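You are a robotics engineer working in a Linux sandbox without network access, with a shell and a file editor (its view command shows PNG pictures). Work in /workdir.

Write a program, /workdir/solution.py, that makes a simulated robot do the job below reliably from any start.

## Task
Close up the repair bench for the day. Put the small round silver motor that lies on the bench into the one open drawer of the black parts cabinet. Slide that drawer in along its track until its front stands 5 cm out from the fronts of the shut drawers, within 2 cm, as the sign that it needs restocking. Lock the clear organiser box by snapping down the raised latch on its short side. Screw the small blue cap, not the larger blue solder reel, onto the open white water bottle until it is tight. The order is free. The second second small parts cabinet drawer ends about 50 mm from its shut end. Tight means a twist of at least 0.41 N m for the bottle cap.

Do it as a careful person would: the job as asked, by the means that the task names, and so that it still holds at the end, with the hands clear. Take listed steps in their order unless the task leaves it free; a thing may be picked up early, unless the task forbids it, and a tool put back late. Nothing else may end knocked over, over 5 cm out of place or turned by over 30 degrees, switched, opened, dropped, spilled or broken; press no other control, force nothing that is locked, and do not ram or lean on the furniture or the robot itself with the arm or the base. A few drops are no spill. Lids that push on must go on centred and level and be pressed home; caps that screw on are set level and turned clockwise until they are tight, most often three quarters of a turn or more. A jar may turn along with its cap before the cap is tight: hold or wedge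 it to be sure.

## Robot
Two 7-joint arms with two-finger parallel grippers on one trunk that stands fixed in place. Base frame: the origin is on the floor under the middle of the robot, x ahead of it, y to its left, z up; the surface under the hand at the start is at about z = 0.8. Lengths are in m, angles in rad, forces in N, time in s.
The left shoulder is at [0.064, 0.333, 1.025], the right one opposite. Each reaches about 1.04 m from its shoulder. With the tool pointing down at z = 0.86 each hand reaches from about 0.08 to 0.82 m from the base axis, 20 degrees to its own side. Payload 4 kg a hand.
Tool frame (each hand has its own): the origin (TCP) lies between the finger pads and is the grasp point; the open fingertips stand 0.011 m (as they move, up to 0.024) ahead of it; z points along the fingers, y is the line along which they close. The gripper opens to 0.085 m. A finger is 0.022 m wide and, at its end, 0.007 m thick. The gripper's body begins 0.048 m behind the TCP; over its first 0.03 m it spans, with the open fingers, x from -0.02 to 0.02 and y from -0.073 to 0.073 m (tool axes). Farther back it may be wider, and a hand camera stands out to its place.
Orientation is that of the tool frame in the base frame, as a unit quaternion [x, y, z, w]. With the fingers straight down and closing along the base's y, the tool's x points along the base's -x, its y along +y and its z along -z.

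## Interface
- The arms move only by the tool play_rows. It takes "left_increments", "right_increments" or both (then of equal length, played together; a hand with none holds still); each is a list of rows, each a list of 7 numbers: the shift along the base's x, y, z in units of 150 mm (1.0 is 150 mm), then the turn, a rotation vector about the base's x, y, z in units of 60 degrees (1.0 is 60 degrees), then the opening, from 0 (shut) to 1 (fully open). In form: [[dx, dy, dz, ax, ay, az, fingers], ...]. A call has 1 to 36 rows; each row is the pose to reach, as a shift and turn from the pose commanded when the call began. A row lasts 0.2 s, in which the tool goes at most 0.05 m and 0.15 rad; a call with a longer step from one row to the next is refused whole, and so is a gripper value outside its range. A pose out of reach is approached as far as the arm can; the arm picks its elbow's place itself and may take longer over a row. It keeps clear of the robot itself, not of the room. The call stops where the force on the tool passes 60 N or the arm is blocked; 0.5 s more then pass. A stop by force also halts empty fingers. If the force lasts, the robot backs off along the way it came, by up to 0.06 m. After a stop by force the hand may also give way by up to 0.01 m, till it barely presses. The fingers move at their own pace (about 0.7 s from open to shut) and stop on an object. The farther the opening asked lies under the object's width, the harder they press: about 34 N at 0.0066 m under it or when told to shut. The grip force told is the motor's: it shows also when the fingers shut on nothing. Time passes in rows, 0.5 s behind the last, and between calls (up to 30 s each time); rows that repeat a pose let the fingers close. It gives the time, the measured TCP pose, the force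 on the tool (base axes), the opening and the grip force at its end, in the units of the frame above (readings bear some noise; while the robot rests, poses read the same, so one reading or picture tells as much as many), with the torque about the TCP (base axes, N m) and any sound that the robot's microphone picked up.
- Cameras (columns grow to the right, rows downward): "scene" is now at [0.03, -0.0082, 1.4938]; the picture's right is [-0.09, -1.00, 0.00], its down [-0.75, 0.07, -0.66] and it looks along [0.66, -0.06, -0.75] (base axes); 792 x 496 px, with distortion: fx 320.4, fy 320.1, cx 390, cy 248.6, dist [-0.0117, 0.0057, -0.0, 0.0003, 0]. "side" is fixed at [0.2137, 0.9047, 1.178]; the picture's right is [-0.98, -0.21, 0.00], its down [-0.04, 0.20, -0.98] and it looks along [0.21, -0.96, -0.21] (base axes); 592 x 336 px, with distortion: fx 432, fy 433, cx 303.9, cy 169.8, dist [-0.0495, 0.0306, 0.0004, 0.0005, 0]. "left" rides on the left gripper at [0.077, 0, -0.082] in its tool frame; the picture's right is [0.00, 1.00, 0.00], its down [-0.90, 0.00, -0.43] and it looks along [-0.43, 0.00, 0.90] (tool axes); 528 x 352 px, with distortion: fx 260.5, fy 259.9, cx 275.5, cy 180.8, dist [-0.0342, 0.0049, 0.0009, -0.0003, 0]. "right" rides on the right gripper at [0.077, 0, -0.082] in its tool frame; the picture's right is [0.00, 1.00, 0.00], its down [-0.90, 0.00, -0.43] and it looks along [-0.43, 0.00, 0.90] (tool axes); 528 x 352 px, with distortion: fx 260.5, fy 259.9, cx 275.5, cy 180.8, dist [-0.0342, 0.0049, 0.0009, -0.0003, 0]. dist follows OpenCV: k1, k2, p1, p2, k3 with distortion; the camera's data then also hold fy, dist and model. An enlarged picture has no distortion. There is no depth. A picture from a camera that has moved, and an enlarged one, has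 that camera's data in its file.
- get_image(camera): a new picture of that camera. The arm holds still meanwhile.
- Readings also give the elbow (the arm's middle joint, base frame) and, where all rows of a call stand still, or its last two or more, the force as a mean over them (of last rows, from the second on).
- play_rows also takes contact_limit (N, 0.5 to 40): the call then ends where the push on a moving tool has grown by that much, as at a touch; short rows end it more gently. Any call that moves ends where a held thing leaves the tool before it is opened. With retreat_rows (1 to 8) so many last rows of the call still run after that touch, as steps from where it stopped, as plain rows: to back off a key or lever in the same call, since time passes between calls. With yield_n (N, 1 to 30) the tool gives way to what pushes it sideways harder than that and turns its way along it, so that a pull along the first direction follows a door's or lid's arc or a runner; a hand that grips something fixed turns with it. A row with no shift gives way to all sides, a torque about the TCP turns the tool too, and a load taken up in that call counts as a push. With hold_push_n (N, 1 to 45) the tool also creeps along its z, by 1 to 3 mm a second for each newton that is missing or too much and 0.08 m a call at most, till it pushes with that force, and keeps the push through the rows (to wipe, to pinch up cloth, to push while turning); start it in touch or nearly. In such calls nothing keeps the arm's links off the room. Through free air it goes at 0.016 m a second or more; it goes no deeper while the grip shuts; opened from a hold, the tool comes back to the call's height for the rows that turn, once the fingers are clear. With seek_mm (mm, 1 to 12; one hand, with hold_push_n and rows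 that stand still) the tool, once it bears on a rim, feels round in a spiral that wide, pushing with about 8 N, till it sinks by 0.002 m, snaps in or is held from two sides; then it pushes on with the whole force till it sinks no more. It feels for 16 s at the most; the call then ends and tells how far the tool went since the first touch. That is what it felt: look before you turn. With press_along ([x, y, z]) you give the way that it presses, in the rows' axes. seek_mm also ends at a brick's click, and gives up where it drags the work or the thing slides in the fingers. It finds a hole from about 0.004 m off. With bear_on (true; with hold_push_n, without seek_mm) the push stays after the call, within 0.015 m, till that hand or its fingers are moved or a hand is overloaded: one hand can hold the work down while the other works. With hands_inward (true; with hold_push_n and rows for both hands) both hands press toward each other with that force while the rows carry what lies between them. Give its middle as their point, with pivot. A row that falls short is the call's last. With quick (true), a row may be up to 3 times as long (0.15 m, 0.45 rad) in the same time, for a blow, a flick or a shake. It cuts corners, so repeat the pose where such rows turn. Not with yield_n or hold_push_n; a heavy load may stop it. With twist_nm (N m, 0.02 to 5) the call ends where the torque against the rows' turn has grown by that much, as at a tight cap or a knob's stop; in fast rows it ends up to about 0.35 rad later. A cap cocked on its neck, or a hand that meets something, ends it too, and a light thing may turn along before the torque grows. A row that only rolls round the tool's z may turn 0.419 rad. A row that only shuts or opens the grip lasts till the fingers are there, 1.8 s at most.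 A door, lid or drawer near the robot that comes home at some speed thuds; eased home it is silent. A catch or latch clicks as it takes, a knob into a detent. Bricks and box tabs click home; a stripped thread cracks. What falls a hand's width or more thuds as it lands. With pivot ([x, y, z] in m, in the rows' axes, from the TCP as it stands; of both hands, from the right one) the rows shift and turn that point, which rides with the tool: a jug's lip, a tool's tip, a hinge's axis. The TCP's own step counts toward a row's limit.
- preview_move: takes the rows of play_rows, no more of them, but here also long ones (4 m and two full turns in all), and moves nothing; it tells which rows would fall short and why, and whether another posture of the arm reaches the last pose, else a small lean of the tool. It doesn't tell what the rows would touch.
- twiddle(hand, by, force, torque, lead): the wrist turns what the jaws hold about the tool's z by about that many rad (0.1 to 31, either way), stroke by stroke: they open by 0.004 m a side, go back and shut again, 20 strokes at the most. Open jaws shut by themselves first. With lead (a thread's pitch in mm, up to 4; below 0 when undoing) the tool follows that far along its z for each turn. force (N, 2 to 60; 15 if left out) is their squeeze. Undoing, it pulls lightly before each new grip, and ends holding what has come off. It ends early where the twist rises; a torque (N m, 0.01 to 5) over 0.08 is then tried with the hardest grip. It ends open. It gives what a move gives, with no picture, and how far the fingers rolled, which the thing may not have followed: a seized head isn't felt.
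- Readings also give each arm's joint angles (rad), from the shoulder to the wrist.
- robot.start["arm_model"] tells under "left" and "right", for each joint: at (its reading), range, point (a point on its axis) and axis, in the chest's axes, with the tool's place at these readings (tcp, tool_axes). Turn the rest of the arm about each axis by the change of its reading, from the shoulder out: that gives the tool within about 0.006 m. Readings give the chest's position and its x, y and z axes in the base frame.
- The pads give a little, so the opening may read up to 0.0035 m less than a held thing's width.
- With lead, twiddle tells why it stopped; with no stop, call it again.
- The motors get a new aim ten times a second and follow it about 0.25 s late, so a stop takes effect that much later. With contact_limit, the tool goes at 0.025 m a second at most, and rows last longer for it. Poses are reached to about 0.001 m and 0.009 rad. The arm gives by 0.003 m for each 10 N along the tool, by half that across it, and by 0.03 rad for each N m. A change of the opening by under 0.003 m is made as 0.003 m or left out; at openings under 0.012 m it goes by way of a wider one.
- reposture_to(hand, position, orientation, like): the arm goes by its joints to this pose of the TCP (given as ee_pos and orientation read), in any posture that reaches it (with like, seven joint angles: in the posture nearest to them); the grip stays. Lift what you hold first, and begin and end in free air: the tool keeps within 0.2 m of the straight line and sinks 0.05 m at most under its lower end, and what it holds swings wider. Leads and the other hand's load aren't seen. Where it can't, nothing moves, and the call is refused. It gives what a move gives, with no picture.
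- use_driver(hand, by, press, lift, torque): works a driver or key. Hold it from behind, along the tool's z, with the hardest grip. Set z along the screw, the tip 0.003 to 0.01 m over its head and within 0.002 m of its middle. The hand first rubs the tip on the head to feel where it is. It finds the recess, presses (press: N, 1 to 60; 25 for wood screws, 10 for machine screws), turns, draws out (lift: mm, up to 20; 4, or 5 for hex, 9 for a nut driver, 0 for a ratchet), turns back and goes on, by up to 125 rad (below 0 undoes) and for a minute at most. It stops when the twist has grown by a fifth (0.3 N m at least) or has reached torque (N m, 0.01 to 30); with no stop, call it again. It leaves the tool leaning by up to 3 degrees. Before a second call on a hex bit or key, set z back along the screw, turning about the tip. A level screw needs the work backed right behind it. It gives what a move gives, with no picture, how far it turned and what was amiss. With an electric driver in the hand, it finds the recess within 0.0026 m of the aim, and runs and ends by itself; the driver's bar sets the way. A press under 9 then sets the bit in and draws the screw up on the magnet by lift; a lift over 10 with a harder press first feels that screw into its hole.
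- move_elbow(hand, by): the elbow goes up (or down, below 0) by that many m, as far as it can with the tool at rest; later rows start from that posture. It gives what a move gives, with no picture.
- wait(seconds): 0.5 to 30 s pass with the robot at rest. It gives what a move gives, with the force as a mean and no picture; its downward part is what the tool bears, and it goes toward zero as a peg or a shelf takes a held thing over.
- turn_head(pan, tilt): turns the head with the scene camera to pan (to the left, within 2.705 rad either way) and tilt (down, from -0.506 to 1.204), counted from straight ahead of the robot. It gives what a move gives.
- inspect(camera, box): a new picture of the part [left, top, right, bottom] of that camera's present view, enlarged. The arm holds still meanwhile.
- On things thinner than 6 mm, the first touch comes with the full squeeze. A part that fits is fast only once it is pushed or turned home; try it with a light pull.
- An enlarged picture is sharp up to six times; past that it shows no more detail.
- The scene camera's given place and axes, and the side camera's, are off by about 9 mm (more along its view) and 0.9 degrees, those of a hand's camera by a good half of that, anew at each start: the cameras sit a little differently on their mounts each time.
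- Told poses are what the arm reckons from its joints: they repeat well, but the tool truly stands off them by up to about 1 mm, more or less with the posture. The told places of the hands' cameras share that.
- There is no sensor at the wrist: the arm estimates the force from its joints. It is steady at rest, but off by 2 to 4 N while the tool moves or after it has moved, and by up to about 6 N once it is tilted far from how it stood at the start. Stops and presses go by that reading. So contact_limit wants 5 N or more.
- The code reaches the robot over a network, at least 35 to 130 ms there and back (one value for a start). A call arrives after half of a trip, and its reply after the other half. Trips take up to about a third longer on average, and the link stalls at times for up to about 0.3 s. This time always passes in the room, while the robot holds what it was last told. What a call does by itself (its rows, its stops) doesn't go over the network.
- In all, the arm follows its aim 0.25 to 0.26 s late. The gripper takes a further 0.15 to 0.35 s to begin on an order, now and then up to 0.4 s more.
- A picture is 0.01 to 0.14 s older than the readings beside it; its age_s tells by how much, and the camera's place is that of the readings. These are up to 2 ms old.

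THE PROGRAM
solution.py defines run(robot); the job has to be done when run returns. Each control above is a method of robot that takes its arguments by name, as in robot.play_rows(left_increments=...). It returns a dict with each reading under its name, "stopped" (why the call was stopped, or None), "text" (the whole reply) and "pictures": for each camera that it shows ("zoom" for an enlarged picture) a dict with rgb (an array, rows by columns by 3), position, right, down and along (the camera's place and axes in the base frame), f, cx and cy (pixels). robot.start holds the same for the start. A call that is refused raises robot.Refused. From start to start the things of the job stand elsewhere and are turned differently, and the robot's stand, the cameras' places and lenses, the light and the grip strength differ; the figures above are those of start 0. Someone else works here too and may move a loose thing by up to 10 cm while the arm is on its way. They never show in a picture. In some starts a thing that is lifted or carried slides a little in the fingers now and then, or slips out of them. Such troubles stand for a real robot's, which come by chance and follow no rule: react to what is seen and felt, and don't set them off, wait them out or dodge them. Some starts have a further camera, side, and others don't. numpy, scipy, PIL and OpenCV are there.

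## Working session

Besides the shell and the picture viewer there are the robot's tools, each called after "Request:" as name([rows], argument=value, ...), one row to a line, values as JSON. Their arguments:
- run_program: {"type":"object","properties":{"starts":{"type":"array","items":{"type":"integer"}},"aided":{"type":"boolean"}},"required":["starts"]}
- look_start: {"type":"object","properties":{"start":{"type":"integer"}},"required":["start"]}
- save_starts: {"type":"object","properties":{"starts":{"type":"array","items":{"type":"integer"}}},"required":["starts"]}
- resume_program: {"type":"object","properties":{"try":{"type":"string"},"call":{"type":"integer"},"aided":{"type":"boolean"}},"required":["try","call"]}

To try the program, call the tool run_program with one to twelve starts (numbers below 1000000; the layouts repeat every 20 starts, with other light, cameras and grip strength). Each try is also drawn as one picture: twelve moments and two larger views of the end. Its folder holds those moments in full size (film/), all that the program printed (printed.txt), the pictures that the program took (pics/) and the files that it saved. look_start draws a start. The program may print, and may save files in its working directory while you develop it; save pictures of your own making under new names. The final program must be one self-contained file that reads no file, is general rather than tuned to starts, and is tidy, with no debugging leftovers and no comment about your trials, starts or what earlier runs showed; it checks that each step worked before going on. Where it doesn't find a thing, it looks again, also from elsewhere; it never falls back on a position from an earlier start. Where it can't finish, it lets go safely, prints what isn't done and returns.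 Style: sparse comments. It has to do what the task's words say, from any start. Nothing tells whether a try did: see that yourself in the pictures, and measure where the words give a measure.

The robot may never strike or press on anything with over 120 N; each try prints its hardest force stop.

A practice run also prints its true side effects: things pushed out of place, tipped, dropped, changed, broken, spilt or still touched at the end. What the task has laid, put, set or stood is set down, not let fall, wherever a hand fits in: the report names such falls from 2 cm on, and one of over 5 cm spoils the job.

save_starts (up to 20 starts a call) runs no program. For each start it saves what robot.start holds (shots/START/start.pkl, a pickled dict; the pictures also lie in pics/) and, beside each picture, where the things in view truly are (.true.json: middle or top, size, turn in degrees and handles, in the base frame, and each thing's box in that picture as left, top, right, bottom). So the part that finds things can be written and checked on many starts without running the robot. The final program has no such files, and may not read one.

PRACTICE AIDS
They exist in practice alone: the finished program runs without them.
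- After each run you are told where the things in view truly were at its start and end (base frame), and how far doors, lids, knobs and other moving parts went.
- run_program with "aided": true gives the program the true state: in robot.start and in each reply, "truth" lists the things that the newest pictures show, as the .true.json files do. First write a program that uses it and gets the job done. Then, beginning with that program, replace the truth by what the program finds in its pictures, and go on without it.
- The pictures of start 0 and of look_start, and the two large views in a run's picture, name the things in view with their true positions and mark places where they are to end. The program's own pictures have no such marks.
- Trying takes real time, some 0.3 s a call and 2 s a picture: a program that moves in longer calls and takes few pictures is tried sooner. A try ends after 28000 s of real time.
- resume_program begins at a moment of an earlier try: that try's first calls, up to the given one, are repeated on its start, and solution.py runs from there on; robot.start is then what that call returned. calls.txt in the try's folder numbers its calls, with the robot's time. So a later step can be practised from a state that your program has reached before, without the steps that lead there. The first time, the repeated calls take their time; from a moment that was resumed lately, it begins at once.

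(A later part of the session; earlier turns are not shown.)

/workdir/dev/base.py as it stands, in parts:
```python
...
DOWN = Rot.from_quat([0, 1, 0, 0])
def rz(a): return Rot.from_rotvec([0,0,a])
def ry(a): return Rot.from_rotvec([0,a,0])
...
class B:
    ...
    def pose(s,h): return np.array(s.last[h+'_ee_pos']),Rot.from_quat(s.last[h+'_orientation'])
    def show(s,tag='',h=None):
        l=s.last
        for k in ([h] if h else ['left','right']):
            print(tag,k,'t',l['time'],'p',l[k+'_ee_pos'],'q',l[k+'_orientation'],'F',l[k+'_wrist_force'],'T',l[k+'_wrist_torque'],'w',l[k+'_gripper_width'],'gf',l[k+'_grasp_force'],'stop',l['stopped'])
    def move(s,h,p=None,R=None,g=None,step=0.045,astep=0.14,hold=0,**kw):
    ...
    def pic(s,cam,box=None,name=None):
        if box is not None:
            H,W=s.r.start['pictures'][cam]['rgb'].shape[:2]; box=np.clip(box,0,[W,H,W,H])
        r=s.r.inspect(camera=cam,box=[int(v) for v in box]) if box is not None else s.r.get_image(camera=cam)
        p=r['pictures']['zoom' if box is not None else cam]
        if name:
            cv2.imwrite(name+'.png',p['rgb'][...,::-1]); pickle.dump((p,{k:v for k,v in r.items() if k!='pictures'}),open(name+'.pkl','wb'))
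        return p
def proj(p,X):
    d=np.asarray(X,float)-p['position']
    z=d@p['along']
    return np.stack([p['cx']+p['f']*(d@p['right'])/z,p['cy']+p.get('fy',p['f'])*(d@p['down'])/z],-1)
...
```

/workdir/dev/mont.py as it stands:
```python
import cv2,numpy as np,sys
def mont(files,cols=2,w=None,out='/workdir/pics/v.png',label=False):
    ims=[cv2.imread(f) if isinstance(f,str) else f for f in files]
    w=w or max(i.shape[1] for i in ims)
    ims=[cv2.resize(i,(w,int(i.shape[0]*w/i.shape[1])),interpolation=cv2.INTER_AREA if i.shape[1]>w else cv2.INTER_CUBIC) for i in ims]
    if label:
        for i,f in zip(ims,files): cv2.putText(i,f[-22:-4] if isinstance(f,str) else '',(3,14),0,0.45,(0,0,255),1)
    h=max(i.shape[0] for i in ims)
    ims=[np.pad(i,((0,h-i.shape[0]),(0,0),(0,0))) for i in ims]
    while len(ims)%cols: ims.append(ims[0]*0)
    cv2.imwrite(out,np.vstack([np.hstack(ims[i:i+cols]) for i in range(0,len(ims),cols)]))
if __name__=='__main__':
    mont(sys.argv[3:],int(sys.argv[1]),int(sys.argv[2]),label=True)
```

View /workdir/pics/v.png

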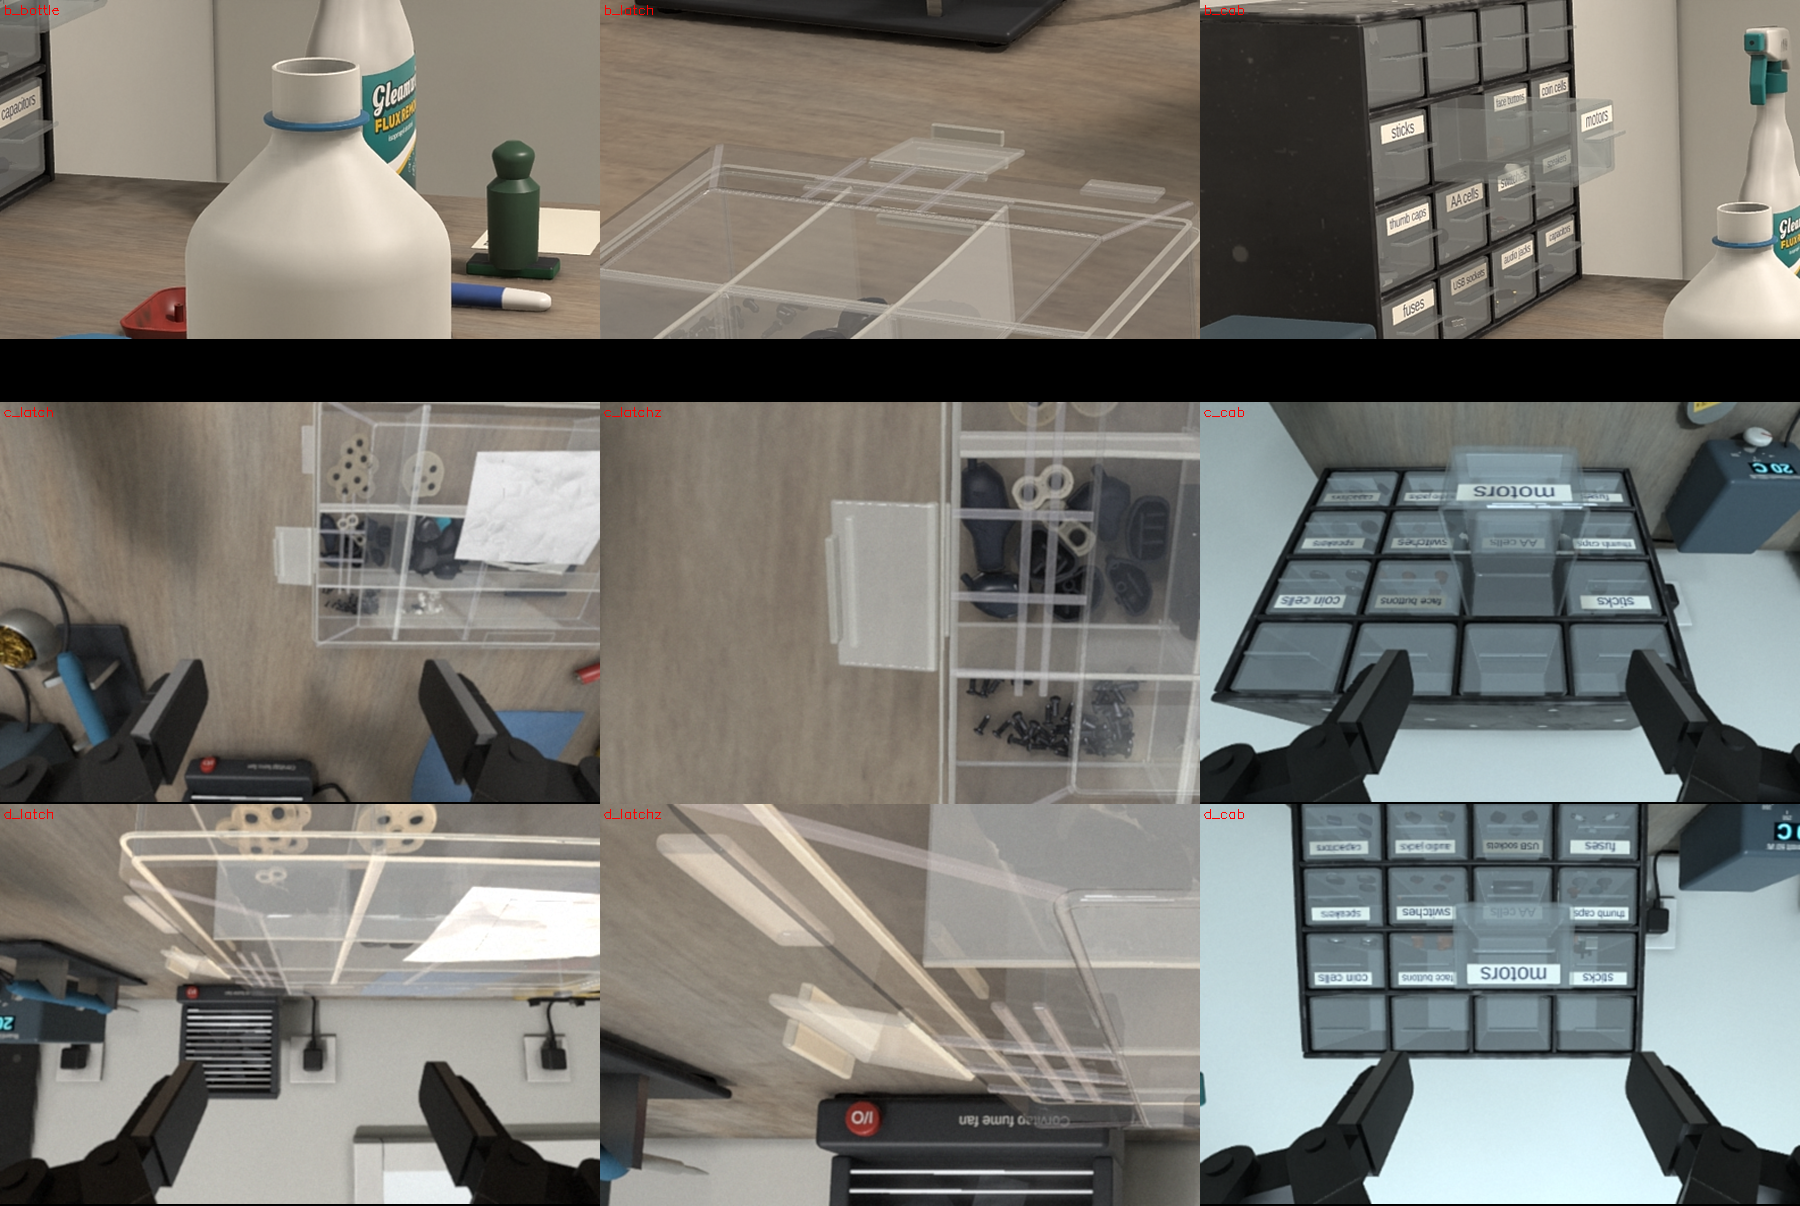

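```bash
cd /workdir; cat dev/base.py > solution.py; cat >> solution.py <<'E'
def st(b,tag,cam='side'):
    r=b.r.get_image(camera=cam)
    l=b.last
    t=[t for t in r['truth'] if 'latch' in t['name'] or 'organiser' in t['name']]
    print(tag,'p',l['left_ee_pos'],'F',l['left_wrist_force'],l['stopped'],[(k,v) for k,v in l.items() if 'sound' in k or 'hear' in k],[(x['name'][10:],x.get('pivot'),x.get('now')) for x in t])
def run(robot):
    b=B(robot)
    R=rz(np.pi/2)*DOWN
    b.move('left',[0.597,0.328,1.15],R,g=0); 
    y=0.328-0.012-0.011
    b.move('left',[0.597,y,0.885],R); st(b,'above')
    p=b.pic('side'); u=proj(p,[0.597,0.32,0.85]); box=[u[0]-50,u[1]-35,u[0]+50,u[1]+25]
    for i,z in enumerate([0.872,0.866,0.86,0.855,0.85,0.845]):
        b.move('left',[0.597,y,z],R,step=0.003,hold=2); st(b,'down')
    b.pic('side',box,name='l0')
    for i in range(8):
        y+=0.002
        b.move('left',[0.597,y,0.845],R,step=0.002,hold=2); st(b,'in')
    b.pic('side',box,name='l1')
    print(b.last['text'])
    b.move('left',[0.597,y-0.02,0.845],R); b.move('left',[0.597,y-0.02,0.95],R); st(b,'end')
    b.pic('side',box,name='l2')
E
```

```text
(no output)
```

Request:
run_program(starts=[0], aided=true)

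```text
start 0: the program ran to its end; ended at 30 s after 38 calls; force stops 0; side effects: none; picture: runs/004_start0/film.png
truly, at the start (base frame, m): rumble motor middle [0.375, 0.052, 0.81], turned -94.0 degrees; second second small parts cabinet drawer inside top [0.787, -0.282, 0.958], turned -90.0 degrees; second second small parts cabinet drawer middle [0.785, -0.282, 0.975], slid to 0.1248 (shut 0.0, open 0.125); organiser latch middle [0.597, 0.315, 0.845], turned to 80.0 degrees (shut 0.0, open 80.0); water bottle middle [0.442, 0.17, 0.914], turned -103.0 degrees; bottle cap middle [0.32, -0.04, 0.808], turned -90.0 degrees
truly, at the end (base frame, m): rumble motor middle [0.375, 0.052, 0.81], turned -94.0 degrees; second second small parts cabinet drawer inside top [0.787, -0.282, 0.958], turned -90.0 degrees; second second small parts cabinet drawer middle [0.785, -0.282, 0.975], slid to 0.1248 (shut 0.0, open 0.125); organiser latch middle [0.597, 0.338, 0.833], turned to -0.0 degrees (shut 0.0, open 80.0); water bottle middle [0.442, 0.17, 0.914], turned -103.0 degrees; controller bumper middle [0.588, 0.353, 0.806], turned -90.0 degrees; domed trigger middle [0.61, 0.355, 0.806], turned -90.0 degrees; lipped trigger middle [0.597, 0.367, 0.806], turned -90.0 degrees; half-round trigger middle [0.608, 0.375, 0.806], turned -90.0 degrees; compartment divider middle [0.594, 0.402, 0.821], turned -90.0 degrees; diamond four-key contact pad middle [0.551, 0.364, 0.805], turned -90.0 degrees; glossy ribbed trigger middle [0.58, 0.418, 0.834], turned -90.0 degrees; two-pin trigger middle [0.585, 0.38, 0.806], turned -90.0 degrees; compartment divider middle [0.641, 0.403, 0.821], turned -90.0 degrees; two-boss trigger middle [0.606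, 0.39, 0.806], turned -90.0 degrees; four-ribbed trigger middle [0.591, 0.393, 0.806], turned -90.0 degrees
truly, parts that move: second second small parts cabinet drawer slides from 0 (shut) to 125 (open) mm: 124.8 at the start, 124.8 to 124.8 on the way, 124.8 at the end; organiser latch turns from 0 (shut) to 80 (open) degrees: 80 at the start, -0 to 80 on the way, -0 at the end; organiser lid turns from 0 (shut) to 185 (open) degrees: -0 at the start, -0 to -0 on the way, -0 at the end
-2.4, -0.8, -0.4] None [] [('latch', [0.597, 0.328, 0.846], 80.0)]
down p [0.5967, 0.304, 0.872] F [-1.9, 1.1, 1.0] None [] [('latch', [0.597, 0.328, 0.846], 77.5)]
down p [0.597, 0.305, 0.866] F [0.0, 1.0, 1.2] None [] [('latch', [0.597, 0.328, 0.846], 61.9)]
down p [0.5972, 0.3055, 0.8594] F [-1.5, 1.1, 0.6] None [] [('latch', [0.597, 0.328, 0.846], 39.4)]
down p [0.5966, 0.305, 0.8554] F [-2.3, -0.1, -0.2] None [] [('latch', [0.597, 0.328, 0.846], 29.3)]
down p [0.5966, 0.305, 0.8499] F [-2.9, 0.0, -0.3] None [('heard', 'click')] [('latch', [0.597, 0.328, 0.846], -0.0)]
down p [0.597, 0.3044, 0.845] F [-2.6, 0.1, -0.3] None [] [('latch', [0.597, 0.328, 0.846], -0.0)]
in p [0.5975, 0.3071, 0.8452] F [-2.5, -0.7, -0.3] None [] [('latch', [0.597, 0.328, 0.846], -0.0)]
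in p [0.5966, 0.3094, 0.8451] F [-2.3, -1.1, -0.6] None [] [('latch', [0.597, 0.328, 0.846], -0.0)]
in p [0.5967, 0.3107, 0.8453] F [-2.0, -1.8, -0.1] None [] [('latch', [0.597, 0.329, 0.846], -0.0)]
in p [0.5975, 0.3129, 0.8444] F [-1.6, -0.9, -0.1] None [] [('latch', [0.597, 0.332, 0.846], -0.0)]
in p [0.5973, 0.3153, 0.8455] F [-0.6, -0.5, -1.6] None [] [('latch', [0.597, 0.333, 0.846], -0.0)]
in p [0.5963, 0.3171, 0.8444] F [-0.1, -1.7, -1.2] None [] [('latch', [0.597, 0.335, 0.846], -0.0)]
in p [0.5976, 0.3192, 0.8455] F [-1.0, -1.4, -0.3] None [] [('latch', [0.597, 0.337, 0.846], -0.0)]
in p [0.5972, 0.3205, 0.8448] F [-0.9, -1.6, -0.8] None [] [('latch', [0.597, 0.339, 0.846], -0.0)]
time: 27.3
left_ee_pos: [0.5972, 0.3205, 0.8448]
left_orientation: [-0.706, 0.708, -0.001, 0.001]
left_wrist_force: [-0.9, -1.6, -0.8]
left_mean force: [-0.98, -1.38, -0.51]
left_wrist_torque: [0.15, 0.01, -0.06]
left_gripper_width: 0.0
left_grasp_force: 23.6
left_joint angles: [0.429, 0.824, 0.745, 1.484, -0.606, 1.068, 2.023]
left_elbow: [0.3459, 0.2071, 1.3081]
right_ee_pos: [0.364, -0.0944, 1.2384]
right_orientation: [0.001, 1.0, 0.0, 0.0]
right_wrist_force: [-0.5, -0.6, -0.5]
right_mean force: [-0.59, -0.56, -0.62]
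right_wrist_torque: [0.05, -0.13, 0.03]
right_gripper_width: 0.0853
right_grasp_force: 0.0
right_joint angles: [0.613, 0.22, -0.063, 0.984, 0.014, 1.937, 2.471]
right_elbow: [0.1378, -0.2821, 1.4352]
left joints allow a turn about the tool's z of: [2.269, -5.411]
chest position: [0.0, 0.0, 1.0249]
chest axes: [[1.0, 0.0, 0.0], [0.0, 1.0, 0.0], [0.0, 0.0, 1.0]]
head pan, tilt: [-0.094, 0.852]
end p [0.5969, 0.3008, 0.9511] F [-1.5, 0.3, -1.3] None [] [('latch', [0.597, 0.339, 0.846], -0.0)]
```

```bash
cd /workdir; cat dev/base.py > solution.py; cat >> solution.py <<'E'
def st(b,tag,cam='side'):
    r=b.r.get_image(camera=cam)
    l=b.last
    t=[t for t in r['truth'] if t['name'] in('water bottle','bottle cap')]
    yaw=(b.pose('left')[1]*DOWN.inv()).as_rotvec()[2]
    print(tag,'p',l['left_ee_pos'],'yaw %.2f'%yaw,'F',l['left_wrist_force'],'T',l['left_wrist_torque'],'w',l['left_gripper_width'],l['left_grasp_force'],l['stopped'],l.get('heard'),[(x['name'][:6],x.get('centre'),x.get('yaw'),x.get('tilt')) for x in t])
def run(robot):
    b=B(robot)
    b.move('right',[0.4,-0.4,1.2],rz(-0.8)*DOWN)
    b.move('left',[0.32,0.1,1.2],rz(2)*DOWN)
    R=rz(4.0)*DOWN
    b.move('left',[0.32,-0.04,1.15],R); b.show(h='left'); print(b.last['left_joint angles'])
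    b.move('left',[0.32,-0.04,0.826],R,g=0.7); st(b,'at')
    b.move('left',g=0,hold=4); st(b,'grip')
    b.move('left',[0.32,-0.04,1.1],R); st(b,'up')
    b.pic('left',name='held')
    b.move('left',[0.442,0.17,1.1],R); 
    b.move('left',[0.442,0.17,1.062],R,hold=2); st(b,'over')
    p=b.pic('side'); u=proj(p,[0.442,0.17,1.03]); box=[u[0]-50,u[1]-35,u[0]+50,u[1]+25]
    b.pic('side',box,name='l0')
    b.move('left',[0.442,0.17,1.03],R,step=0.002,contact_limit=6); st(b,'touch')
    b.pic('side',box,name='l1')
    b.last=robot.play_rows(left_increments=[[0]*7]*5,hold_push_n=8,seek_mm=4); st(b,'seek'); print(b.last['text'][:900])
    for i in range(12):
        rows=[[0,0,0,0,0,-0.1*k/(np.pi/3),0] for k in range(1,6)]
        b.last=robot.play_rows(left_increments=rows,hold_push_n=15,twist_nm=0.6); st(b,'turn')
        if b.last['stopped']: break
    print(b.last['text'][:900])
    b.pic('side',box,name='l2')
    b.move('left',g=0.7,hold=3); st(b,'open')
    b.move('left',[0.442,0.17,1.15]); st(b,'end')
    b.pic('side',box,name='l3')
E
```

```text
(no output)
```

Request:
run_program(starts=[0], aided=true)

```text
start 0: the program ran to its end; ended at 66 s after 50 calls; force stops 0; side effects: none; picture: runs/005_start0/film.png
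truly, at the start (base frame, m): rumble motor middle [0.375, 0.052, 0.81], turned -94.0 degrees; second second small parts cabinet drawer inside top [0.787, -0.282, 0.958], turned -90.0 degrees; second second small parts cabinet drawer middle [0.785, -0.282, 0.975], slid to 0.1248 (shut 0.0, open 0.125); organiser latch middle [0.597, 0.315, 0.845], turned to 80.0 degrees (shut 0.0, open 80.0); water bottle middle [0.442, 0.17, 0.914], turned -103.0 degrees; bottle cap middle [0.32, -0.04, 0.808], turned -90.0 degrees
truly, at the end (base frame, m): rumble motor middle [0.375, 0.052, 0.81], turned -94.0 degrees; second second small parts cabinet drawer inside top [0.787, -0.282, 0.958], turned -90.0 degrees; second second small parts cabinet drawer middle [0.785, -0.282, 0.975], slid to 0.1248 (shut 0.0, open 0.125); organiser latch middle [0.597, 0.315, 0.845], turned to 80.0 degrees (shut 0.0, open 80.0); water bottle middle [0.441, 0.168, 0.914], turned -163.0 degrees; bottle cap middle [0.441, 0.168, 1.024], turned -37.0 degrees; spray bottle trigger middle [0.615, -0.438, 1.025], turned to -0.0 degrees (shut 0.0, open 20.0); circuit board middle [0.53, 0.04, 0.809], turned -82.0 degrees; diamond four-key contact pad middle [0.551, 0.353, 0.805], turned -90.0 degrees; wide four-key contact pad middle [0.545, 0.36, 0.803], turned -90.0 degrees; compartment divider middle [0.54, 0.391, 0.821], turned -90.0 degrees; controller bumper middle [0.588, 0.342, 0.806], turned -90.0 degrees; lipped trigger middle [0.597, 0.357, 0.806], turned -90.0 degrees; two-pin trigger middle [0.585, 0.37, 0.806], turned -90.0 degrees; glossy ribbed trigger middle [0.58, 0.407, 0.834], turned -90.0 degrees; brass wool middle [0.685, 0.066, 0.815], turned -70.0 degrees
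truly, parts that move: second second small parts cabinet drawer slides from 0 (shut) to 125 (open) mm: 124.8 at the start, 124.8 to 124.8 on the way, 124.8 at the end; organiser latch turns from 0 (shut) to 80 (open) degrees: 80 at the start, 80 to 80 on the way, 80 at the end; spray bottle trigger turns from 0 (shut) to 20 (open) degrees: -0 at the start, -0 to -0 on the way, -0 at the end
03.0, 0)]
turn p [0.4426, 0.1691, 1.041] yaw 0.51 F [-3.5, 0.8, 14.2] T [0.14, -0.13, 0.01] w 0.0332 32.6 None None [('water ', [0.443, 0.169, 0.914], -102.0, 0), ('bottle', [0.443, 0.169, 1.024], 75.0, 0)]
turn p [0.4425, 0.1691, 1.0406] yaw 0.00 F [-1.0, -0.2, 12.8] T [0.26, 0.04, 0.04] w 0.0332 32.8 None None [('water ', [0.443, 0.169, 0.914], -102.0, 0), ('bottle', [0.443, 0.169, 1.024], 46.0, 0)]
turn p [0.4433, 0.1692, 1.0404] yaw -0.49 F [-1.5, 2.8, 16.0] T [-0.06, 0.14, 0.09] w 0.0332 32.8 None None [('water ', [0.444, 0.17, 0.914], -110.0, 0), ('bottle', [0.444, 0.169, 1.024], 17.0, 0)]
turn p [0.4419, 0.1675, 1.0406] yaw -0.99 F [-1.6, -0.7, 14.5] T [-0.04, -0.02, 0.1] w 0.0332 32.8 None None [('water ', [0.442, 0.167, 0.914], -138.0, 0), ('bottle', [0.442, 0.167, 1.024], -11.0, 0)]
turn p [0.4408, 0.1684, 1.0405] yaw -1.43 F [-0.3, 0.3, 17.0] T [0.04, 0.26, 0.24] w 0.0332 32.5 None None [('water ', [0.441, 0.168, 0.914], -162.0, 0), ('bottle', [0.441, 0.168, 1.024], -35.0, 0)]
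turn p [0.4404, 0.1679, 1.0405] yaw -1.44 F [2.7, -1.3, 16.7] T [0.07, 0.3, 0.06] w 0.0332 32.8 None None [('water ', [0.441, 0.168, 0.914], -163.0, 0), ('bottle', [0.44, 0.168, 1.024], -36.0, 0)]
time: 61.7
left_ee_pos: [0.4404, 0.1679, 1.0405]
left_orientation: [0.658, 0.753, 0.0, 0.006]
left_wrist_force: [2.7, -1.3, 16.7]
left_wrist_torque: [0.07, 0.3, 0.06]
left_gripper_width: 0.0332
left_grasp_force: 32.8
left_joint angles: [-0.264, 1.164, -2.103, 1.555, 1.124, 2.054, 3.063]
left_elbow: [0.427, 0.4441, 1.1969]
left hand out of reach, approached as far as the arm can: row 1 (row 1: joint 6, 7 at its end (1 is at the shoulder); short by 0.0 m and 0.087 rad)
right_ee_pos: [0.4, -0.3992, 1.2004]
right_orientation: [0.387, 0.922, 0.001, -0.002]
right_wrist_force: [-0.4, -1.6, -0.3]
right_wrist_torque: [0.28, -0.17, 0.05]
right_gripper_width: 0.0853
right_grasp_force: 0.0
right_joint angles: [0.063, 0.093, 0.311, 1.271, -0.03, 1.787, 2.588]
right_elbow: [0.101, -0.3331, 1.4439]
left joints allow a turn about the tool's z of: [0.0, -6.283]
chest position: [-0.0002, -0.0001, 1.0249]

open p [0.4406, 0.1679, 1.0406] yaw -1.44 F [-0.5, -0.5, -0.3] T [0.11, 0.06, -0.11] w 0.0592 0.1 None None [('water ', [0.441, 0.168, 0.914], -163.0, 0), ('bottle', [0.441, 0.168, 1.024], -37.0, 0)]
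end p [0.4406, 0.1679, 1.0405] yaw -1.44 F [-0.4, -0.4, -0.2] T [0.11, 0.06, -0.12] w 0.0592 0.0 None None [('water ', [0.441, 0.168, 0.914], -163.0, 0), ('bottle', [0.441, 0.168, 1.024], -37.0, 0)]
```

```bash
cd /workdir/runs/005_start0; grep -E "^(at|grip|up|over|touch|seek|turn|\[| left)|felt|sank|seek" printed.txt | cut -c1-260 | head -22; sed -n '/^seek/,/^turn/p' printed.txt | grep -v "right_" | sed -n 2,14p;  python3 ../../dev/mont.py 3 500 held.png l0.png l1.png l2.png l3.png
```

```text
 left t 10.2 p [0.3211, -0.0404, 1.1507] q [0.908, 0.418, 0.002, -0.002] F [-2.8, 0.5, -1.1] T [-0.17, -0.29, -0.06] w 0.0853 gf 0.1 stop None
[1.321, 0.367, 0.6, 1.119, -0.201, 1.716, -1.644]
at p [0.3199, -0.0394, 0.8249] yaw -2.29 F [-0.9, -0.7, 0.5] T [0.1, -0.01, 0.01] w 0.0592 0.0 None None [('water ', [0.442, 0.17, 0.914], -103.0, 0), ('bottle', [0.32, -0.04, 0.808], -90.0, 0)]
grip p [0.3191, -0.0396, 0.8252] yaw -2.29 F [-1.3, -0.1, 0.9] T [0.06, -0.04, -0.01] w 0.0335 33.1 None None [('water ', [0.442, 0.17, 0.914], -103.0, 0), ('bottle', [0.319, -0.039, 0.808], -90.0, 0)]
up p [0.3208, -0.0393, 1.1003] yaw -2.29 F [0.1, 0.1, -0.7] T [0.05, 0.19, 0.04] w 0.0332 33.3 None None [('water ', [0.442, 0.17, 0.914], -103.0, 0), ('bottle', [0.321, -0.04, 1.084], -86.0, 0)]
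over p [0.4416, 0.1696, 1.0618] yaw -2.29 F [-0.9, -1.0, 0.2] T [0.13, -0.08, 0.01] w 0.0332 33.3 None None [('water ', [0.442, 0.17, 0.914], -103.0, 0), ('bottle', [0.442, 0.169, 1.045], -86.0, 0)]
touch p [0.4423, 0.1698, 1.0435] yaw -2.28 F [-0.6, 0.6, -0.2] T [-0.07, 0.08, -0.02] w 0.0332 33.0 stopped in row 12 (left hand): the force on the tool changed by as much as was asked; the commanded pose now lies on the row's line, as far along as the tool go
seek p [0.442, 0.1698, 1.0435] yaw -2.26 F [-2.0, -0.3, 7.7] T [0.36, 0.06, -0.07] w 0.0332 33.5 None None [('water ', [0.442, 0.169, 0.914], -102.0, 0), ('bottle', [0.442, 0.17, 1.027], -84.0, 1)]
turn p [0.4428, 0.1693, 1.043] yaw -2.78 F [-1.2, 0.1, 13.8] T [0.37, 0.02, -0.04] w 0.0332 33.0 None None [('water ', [0.443, 0.169, 0.914], -102.0, 0), ('bottle', [0.443, 0.169, 1.026], -114.0, 0)]
turn p [0.4427, 0.169, 1.0425] yaw 3.01 F [-1.3, 0.4, 16.3] T [0.08, 0.32, 0.06] w 0.0332 33.3 None None [('water ', [0.443, 0.169, 0.914], -102.0, 0), ('bottle', [0.443, 0.169, 1.026], -143.0, 0)]
turn p [0.4427, 0.169, 1.0422] yaw 2.50 F [-2.2, 0.1, 13.4] T [0.06, 0.04, 0.01] w 0.0332 33.4 None None [('water ', [0.443, 0.169, 0.914], -102.0, 0), ('bottle', [0.443, 0.169, 1.026], -172.0, 0)]
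turn p [0.4428, 0.1692, 1.042] yaw 2.00 F [-0.6, 1.4, 16.0] T [-0.04, 0.31, 0.02] w 0.0332 32.9 None None [('water ', [0.443, 0.169, 0.914], -102.0, 0), ('bottle', [0.443, 0.169, 1.025], 160.0, 0)]
turn p [0.4428, 0.1692, 1.0417] yaw 1.50 F [-1.7, 1.2, 17.2] T [-0.12, 0.28, 0.09] w 0.0332 32.7 None None [('water ', [0.443, 0.169, 0.914], -102.0, 0), ('bottle', [0.443, 0.169, 1.025], 132.0, 0)]
turn p [0.4427, 0.1691, 1.0413] yaw 1.00 F [-1.4, -0.7, 16.3] T [0.32, 0.24, 0.07] w 0.0332 33.2 None None [('water ', [0.443, 0.169, 0.914], -102.0, 0), ('bottle', [0.443, 0.169, 1.025], 103.0, 0)]
turn p [0.4426, 0.1691, 1.041] yaw 0.51 F [-3.5, 0.8, 14.2] T [0.14, -0.13, 0.01] w 0.0332 32.6 None None [('water ', [0.443, 0.169, 0.914], -102.0, 0), ('bottle', [0.443, 0.169, 1.024], 75.0, 0)]
turn p [0.4425, 0.1691, 1.0406] yaw 0.00 F [-1.0, -0.2, 12.8] T [0.26, 0.04, 0.04] w 0.0332 32.8 None None [('water ', [0.443, 0.169, 0.914], -102.0, 0), ('bottle', [0.443, 0.169, 1.024], 46.0, 0)]
turn p [0.4433, 0.1692, 1.0404] yaw -0.49 F [-1.5, 2.8, 16.0] T [-0.06, 0.14, 0.09] w 0.0332 32.8 None None [('water ', [0.444, 0.17, 0.914], -110.0, 0), ('bottle', [0.444, 0.169, 1.024], 17.0, 0)]
turn p [0.4419, 0.1675, 1.0406] yaw -0.99 F [-1.6, -0.7, 14.5] T [-0.04, -0.02, 0.1] w 0.0332 32.8 None None [('water ', [0.442, 0.167, 0.914], -138.0, 0), ('bottle', [0.442, 0.167, 1.024], -11.0, 0)]
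turn p [0.4408, 0.1684, 1.0405] yaw -1.43 F [-0.3, 0.3, 17.0] T [0.04, 0.26, 0.24] w 0.0332 32.5 None None [('water ', [0.441, 0.168, 0.914], -162.0, 0), ('bottle', [0.441, 0.168, 1.024], -35.0, 0)]
turn p [0.4404, 0.1679, 1.0405] yaw -1.44 F [2.7, -1.3, 16.7] T [0.07, 0.3, 0.06] w 0.0332 32.8 None None [('water ', [0.441, 0.168, 0.914], -163.0, 0), ('bottle', [0.44, 0.168, 1.024], -36.0, 0)]
time: 41.3
left_ee_pos: [0.442, 0.1698, 1.0435]
left_orientation: [0.904, 0.427, 0.001, -0.001]
left_wrist_force: [-2.0, -0.3, 7.7]
left_mean force: [-2.15, 0.09, 7.34]
left_wrist_torque: [0.36, 0.06, -0.07]
left_gripper_width: 0.0332
left_grasp_force: 33.5
left_joint angles: [0.904, 0.295, 0.686, 1.574, -0.187, 1.34, -1.08]
left_elbow: [0.143, 0.2349, 1.4261]
left joints allow a turn about the tool's z of: [4.363, -2.793]
the left tool went since the first touch: [-0.0003, -0.0001, 0.0]
chest position: [-0.0001, 0.0, 1.0249]
```

View /workdir/pics/v.png

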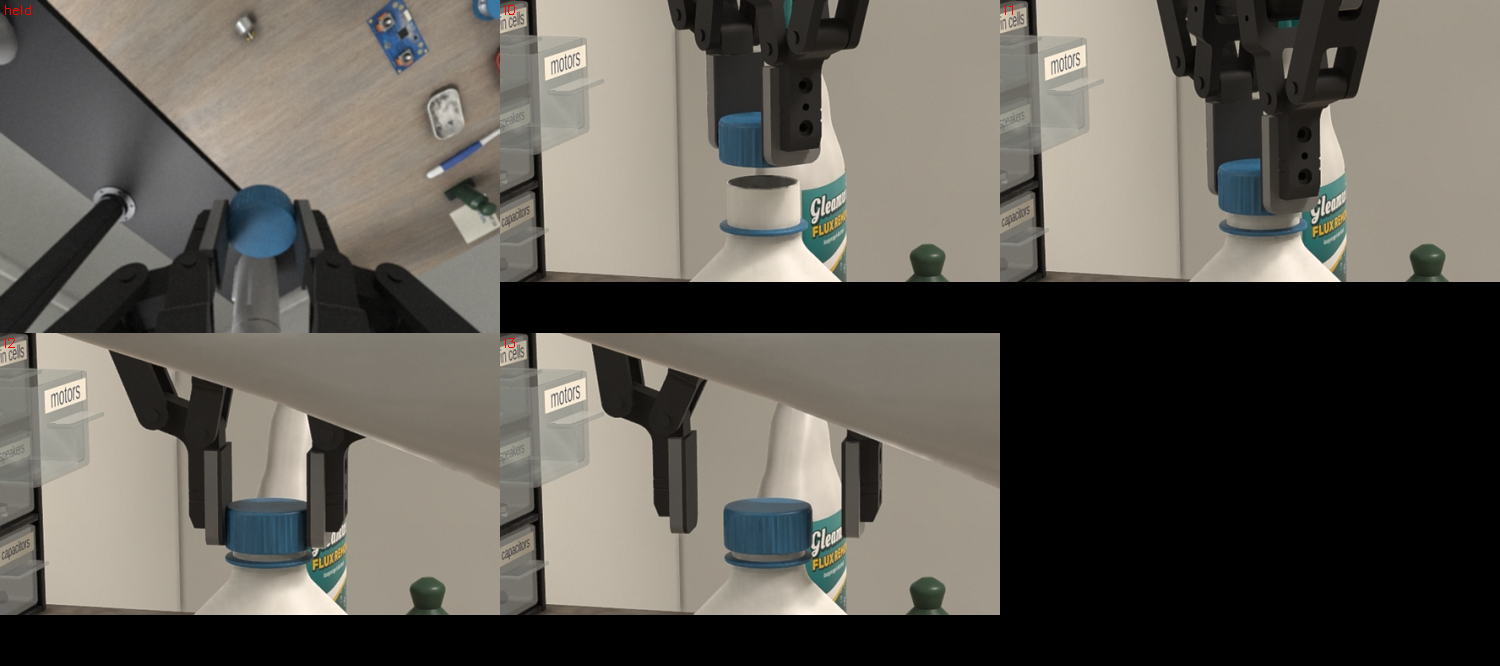

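```bash
cd /workdir; cat > dev/ov.py <<'E'
import pickle,cv2,numpy as np,sys
sys.path.insert(0,'/workdir/dev')
from base import *
def load(f): return pickle.load(open(f,'rb'))[0]
def boxlines(im,p,lo,hi,col=(0,0,255),sc=1):
    P=np.array([[x,y,z] for x in(lo[0],hi[0]) for y in(lo[1],hi[1]) for z in(lo[2],hi[2])])
    u=proj(p,P)*sc
    for i in range(8):
        for j in range(i):
            if bin(i^j).count('1')==1: cv2.line(im,tuple(np.int32(u[i]*16)),tuple(np.int32(u[j]*16)),col,1,cv2.LINE_AA,4)
E
cat dev/base.py > solution.py; cat >> solution.py <<'E'
def run(robot):
    b=B(robot)
    R=rz(-np.pi)*DOWN
    b.move('right',[0.45,-0.2,1.22],rz(-1.6)*DOWN); b.move('right',[0.5,-0.25,1.22],R)
    b.move('right',[0.755,-0.282,1.10],ry(-0.35)*R,g=0.25); b.show(h='right'); print(b.last['right_joint angles'])
    b.pic('right',name='top')
    p=b.pic('side'); u=proj(p,[0.76,-0.282,1.1]); b.pic('side',[u[0]-100,u[1]-70,u[0]+100,u[1]+70],name='s0')
    b.move('right',[0.62,-0.2,1.15],ry(-0.35)*R)
    b.move('right',[0.72,-0.12,1.0],rz(-1.3)*ry(-1.2)*DOWN) if 0 else 0
    b.move('left',[0.4,0.4,1.15],rz(np.pi/2)*DOWN,g=0.25)
    p=b.pic('side'); u=proj(p,[0.4,0.4,1.2]); b.pic('side',[u[0]-130,0,u[0]+130,165],name='s1')
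    b.move('left',[0.4,0.4,1.03],rz(np.pi/2)*DOWN,g=0.25)
    b.pic('side',name='s2')
    b.move('left',[0.4,0.4,1.03],rz(0.01)*DOWN,g=0.25)
    b.pic('side',name='s3')
    b.move('left',[0.5,0.2,1.2],rz(1.6)*DOWN,g=1)
    b.move('right',[0.4,-0.4,1.25],R)
    b.move('left',[0.68,-0.05,1.1],rz(-1.2)*ry(-0.9)*rz(np.pi)*DOWN,g=1); b.show(h='left')
    p=b.pic('left',name='l0'); u=proj(p,[0.77,-0.282,0.985]); b.pic('left',[u[0]-100,u[1]-70,u[0]+100,u[1]+70],name='l1')
E
```

```text
(no output)
```

Request:
run_program(starts=[0])

```text
start 0: the program ran to its end; ended at 27 s after 19 calls; force stops 0; side effects: none; picture: runs/006_start0/film.png
truly, at the start (base frame, m): rumble motor middle [0.375, 0.052, 0.81], turned -94.0 degrees; second second small parts cabinet drawer inside top [0.787, -0.282, 0.958], turned -90.0 degrees; second second small parts cabinet drawer middle [0.785, -0.282, 0.975], slid to 0.1248 (shut 0.0, open 0.125); organiser latch middle [0.597, 0.315, 0.845], turned to 80.0 degrees (shut 0.0, open 80.0); water bottle middle [0.442, 0.17, 0.914], turned -103.0 degrees; bottle cap middle [0.32, -0.04, 0.808], turned -90.0 degrees
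truly, at the end (base frame, m): rumble motor middle [0.375, 0.052, 0.81], turned -94.0 degrees; second second small parts cabinet drawer inside top [0.787, -0.282, 0.958], turned -90.0 degrees; second second small parts cabinet drawer middle [0.785, -0.282, 0.975], slid to 0.1248 (shut 0.0, open 0.125); organiser latch middle [0.597, 0.315, 0.845], turned to 80.0 degrees (shut 0.0, open 80.0); water bottle middle [0.442, 0.17, 0.914], turned -103.0 degrees; top left small parts cabinet drawer middle [0.91, -0.185, 1.048], slid to 0.0 (shut 0.0, open 0.125); stick module middle [0.871, -0.187, 0.967], turned -90.0 degrees; flux tin lid middle [0.742, -0.078, 0.816], turned -65.0 degrees; heat dial middle [0.778, -0.012, 0.826], turned to 0.0 degrees (shut 0.0, open 120.0); second left small parts cabinet drawer middle [0.91, -0.185, 0.975], slid to 0.0 (shut 0.0, open 0.125); solder reel middle [0.65, -0.13, 0.812], turned -90.0 degrees; flux tin middle [0.742, -0.078, 0.808], turned -65.0 degrees; iron cord middle [0.669, 0.026, 0.806]; brass wool middle [0.685, 0.066, 0.815], turned -70.0 degrees; spare thumb cap middle [0.866, -0.17, 0.89], turned -90.0 degrees; soldering station middle [0.85, 0.0, 0.842], turned -90.0 degrees
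truly, parts that move: second second small parts cabinet drawer slides from 0 (shut) to 125 (open) mm: 124.8 at the start, 124.8 to 124.8 on the way, 124.8 at the end; organiser latch turns from 0 (shut) to 80 (open) degrees: 80 at the start, 80 to 80 on the way, 80 at the end; spray bottle trigger turns from 0 (shut) to 20 (open) degrees: -0 at the start, -0 to -0 on the way, -0 at the end; top second small parts cabinet drawer slides from 0 (shut) to 125 (open) mm: 0 at the start, 0 to 0 on the way, 0 at the end; top left small parts cabinet drawer slides from 0 (shut) to 125 (open) mm: 0 at the start, 0 to 0 on the way, 0 at the end; top third small parts cabinet drawer slides from 0 (shut) to 125 (open) mm: 0 at the start, 0 to 0 on the way, 0 at the end; second third small parts cabinet drawer slides from 0 (shut) to 125 (open) mm: 0 at the start, 0 to 0 on the way, 0 at the end; second left small parts cabinet drawer slides from 0 (shut) to 125 (open) mm: 0 at the start, 0 to 0 on the way, 0 at the end
 right t 8.1 p [0.755, -0.2821, 1.0995] q [0.985, 0.003, 0.172, 0.001] F [-1.2, -0.1, -0.1] T [0.02, -0.27, 0.01] w 0.0208 gf 0.1 stop None
[0.244, 0.75, 0.508, 0.674, -0.368, 1.428, 0.077]
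 left t 26.6 p [0.6792, -0.0493, 1.1] q [0.744, -0.508, 0.358, 0.245] F [0.9, 1.5, -3.3] T [-0.4, 0.22, 0.0] w 0.0853 gf 0.1 stop None
```

```bash
cd /workdir/runs/006_start0; python3 ../../dev/mont.py 2 760 top.png s0.png l0.png l1.png s2.png s3.png
```

```text
(no output)
```

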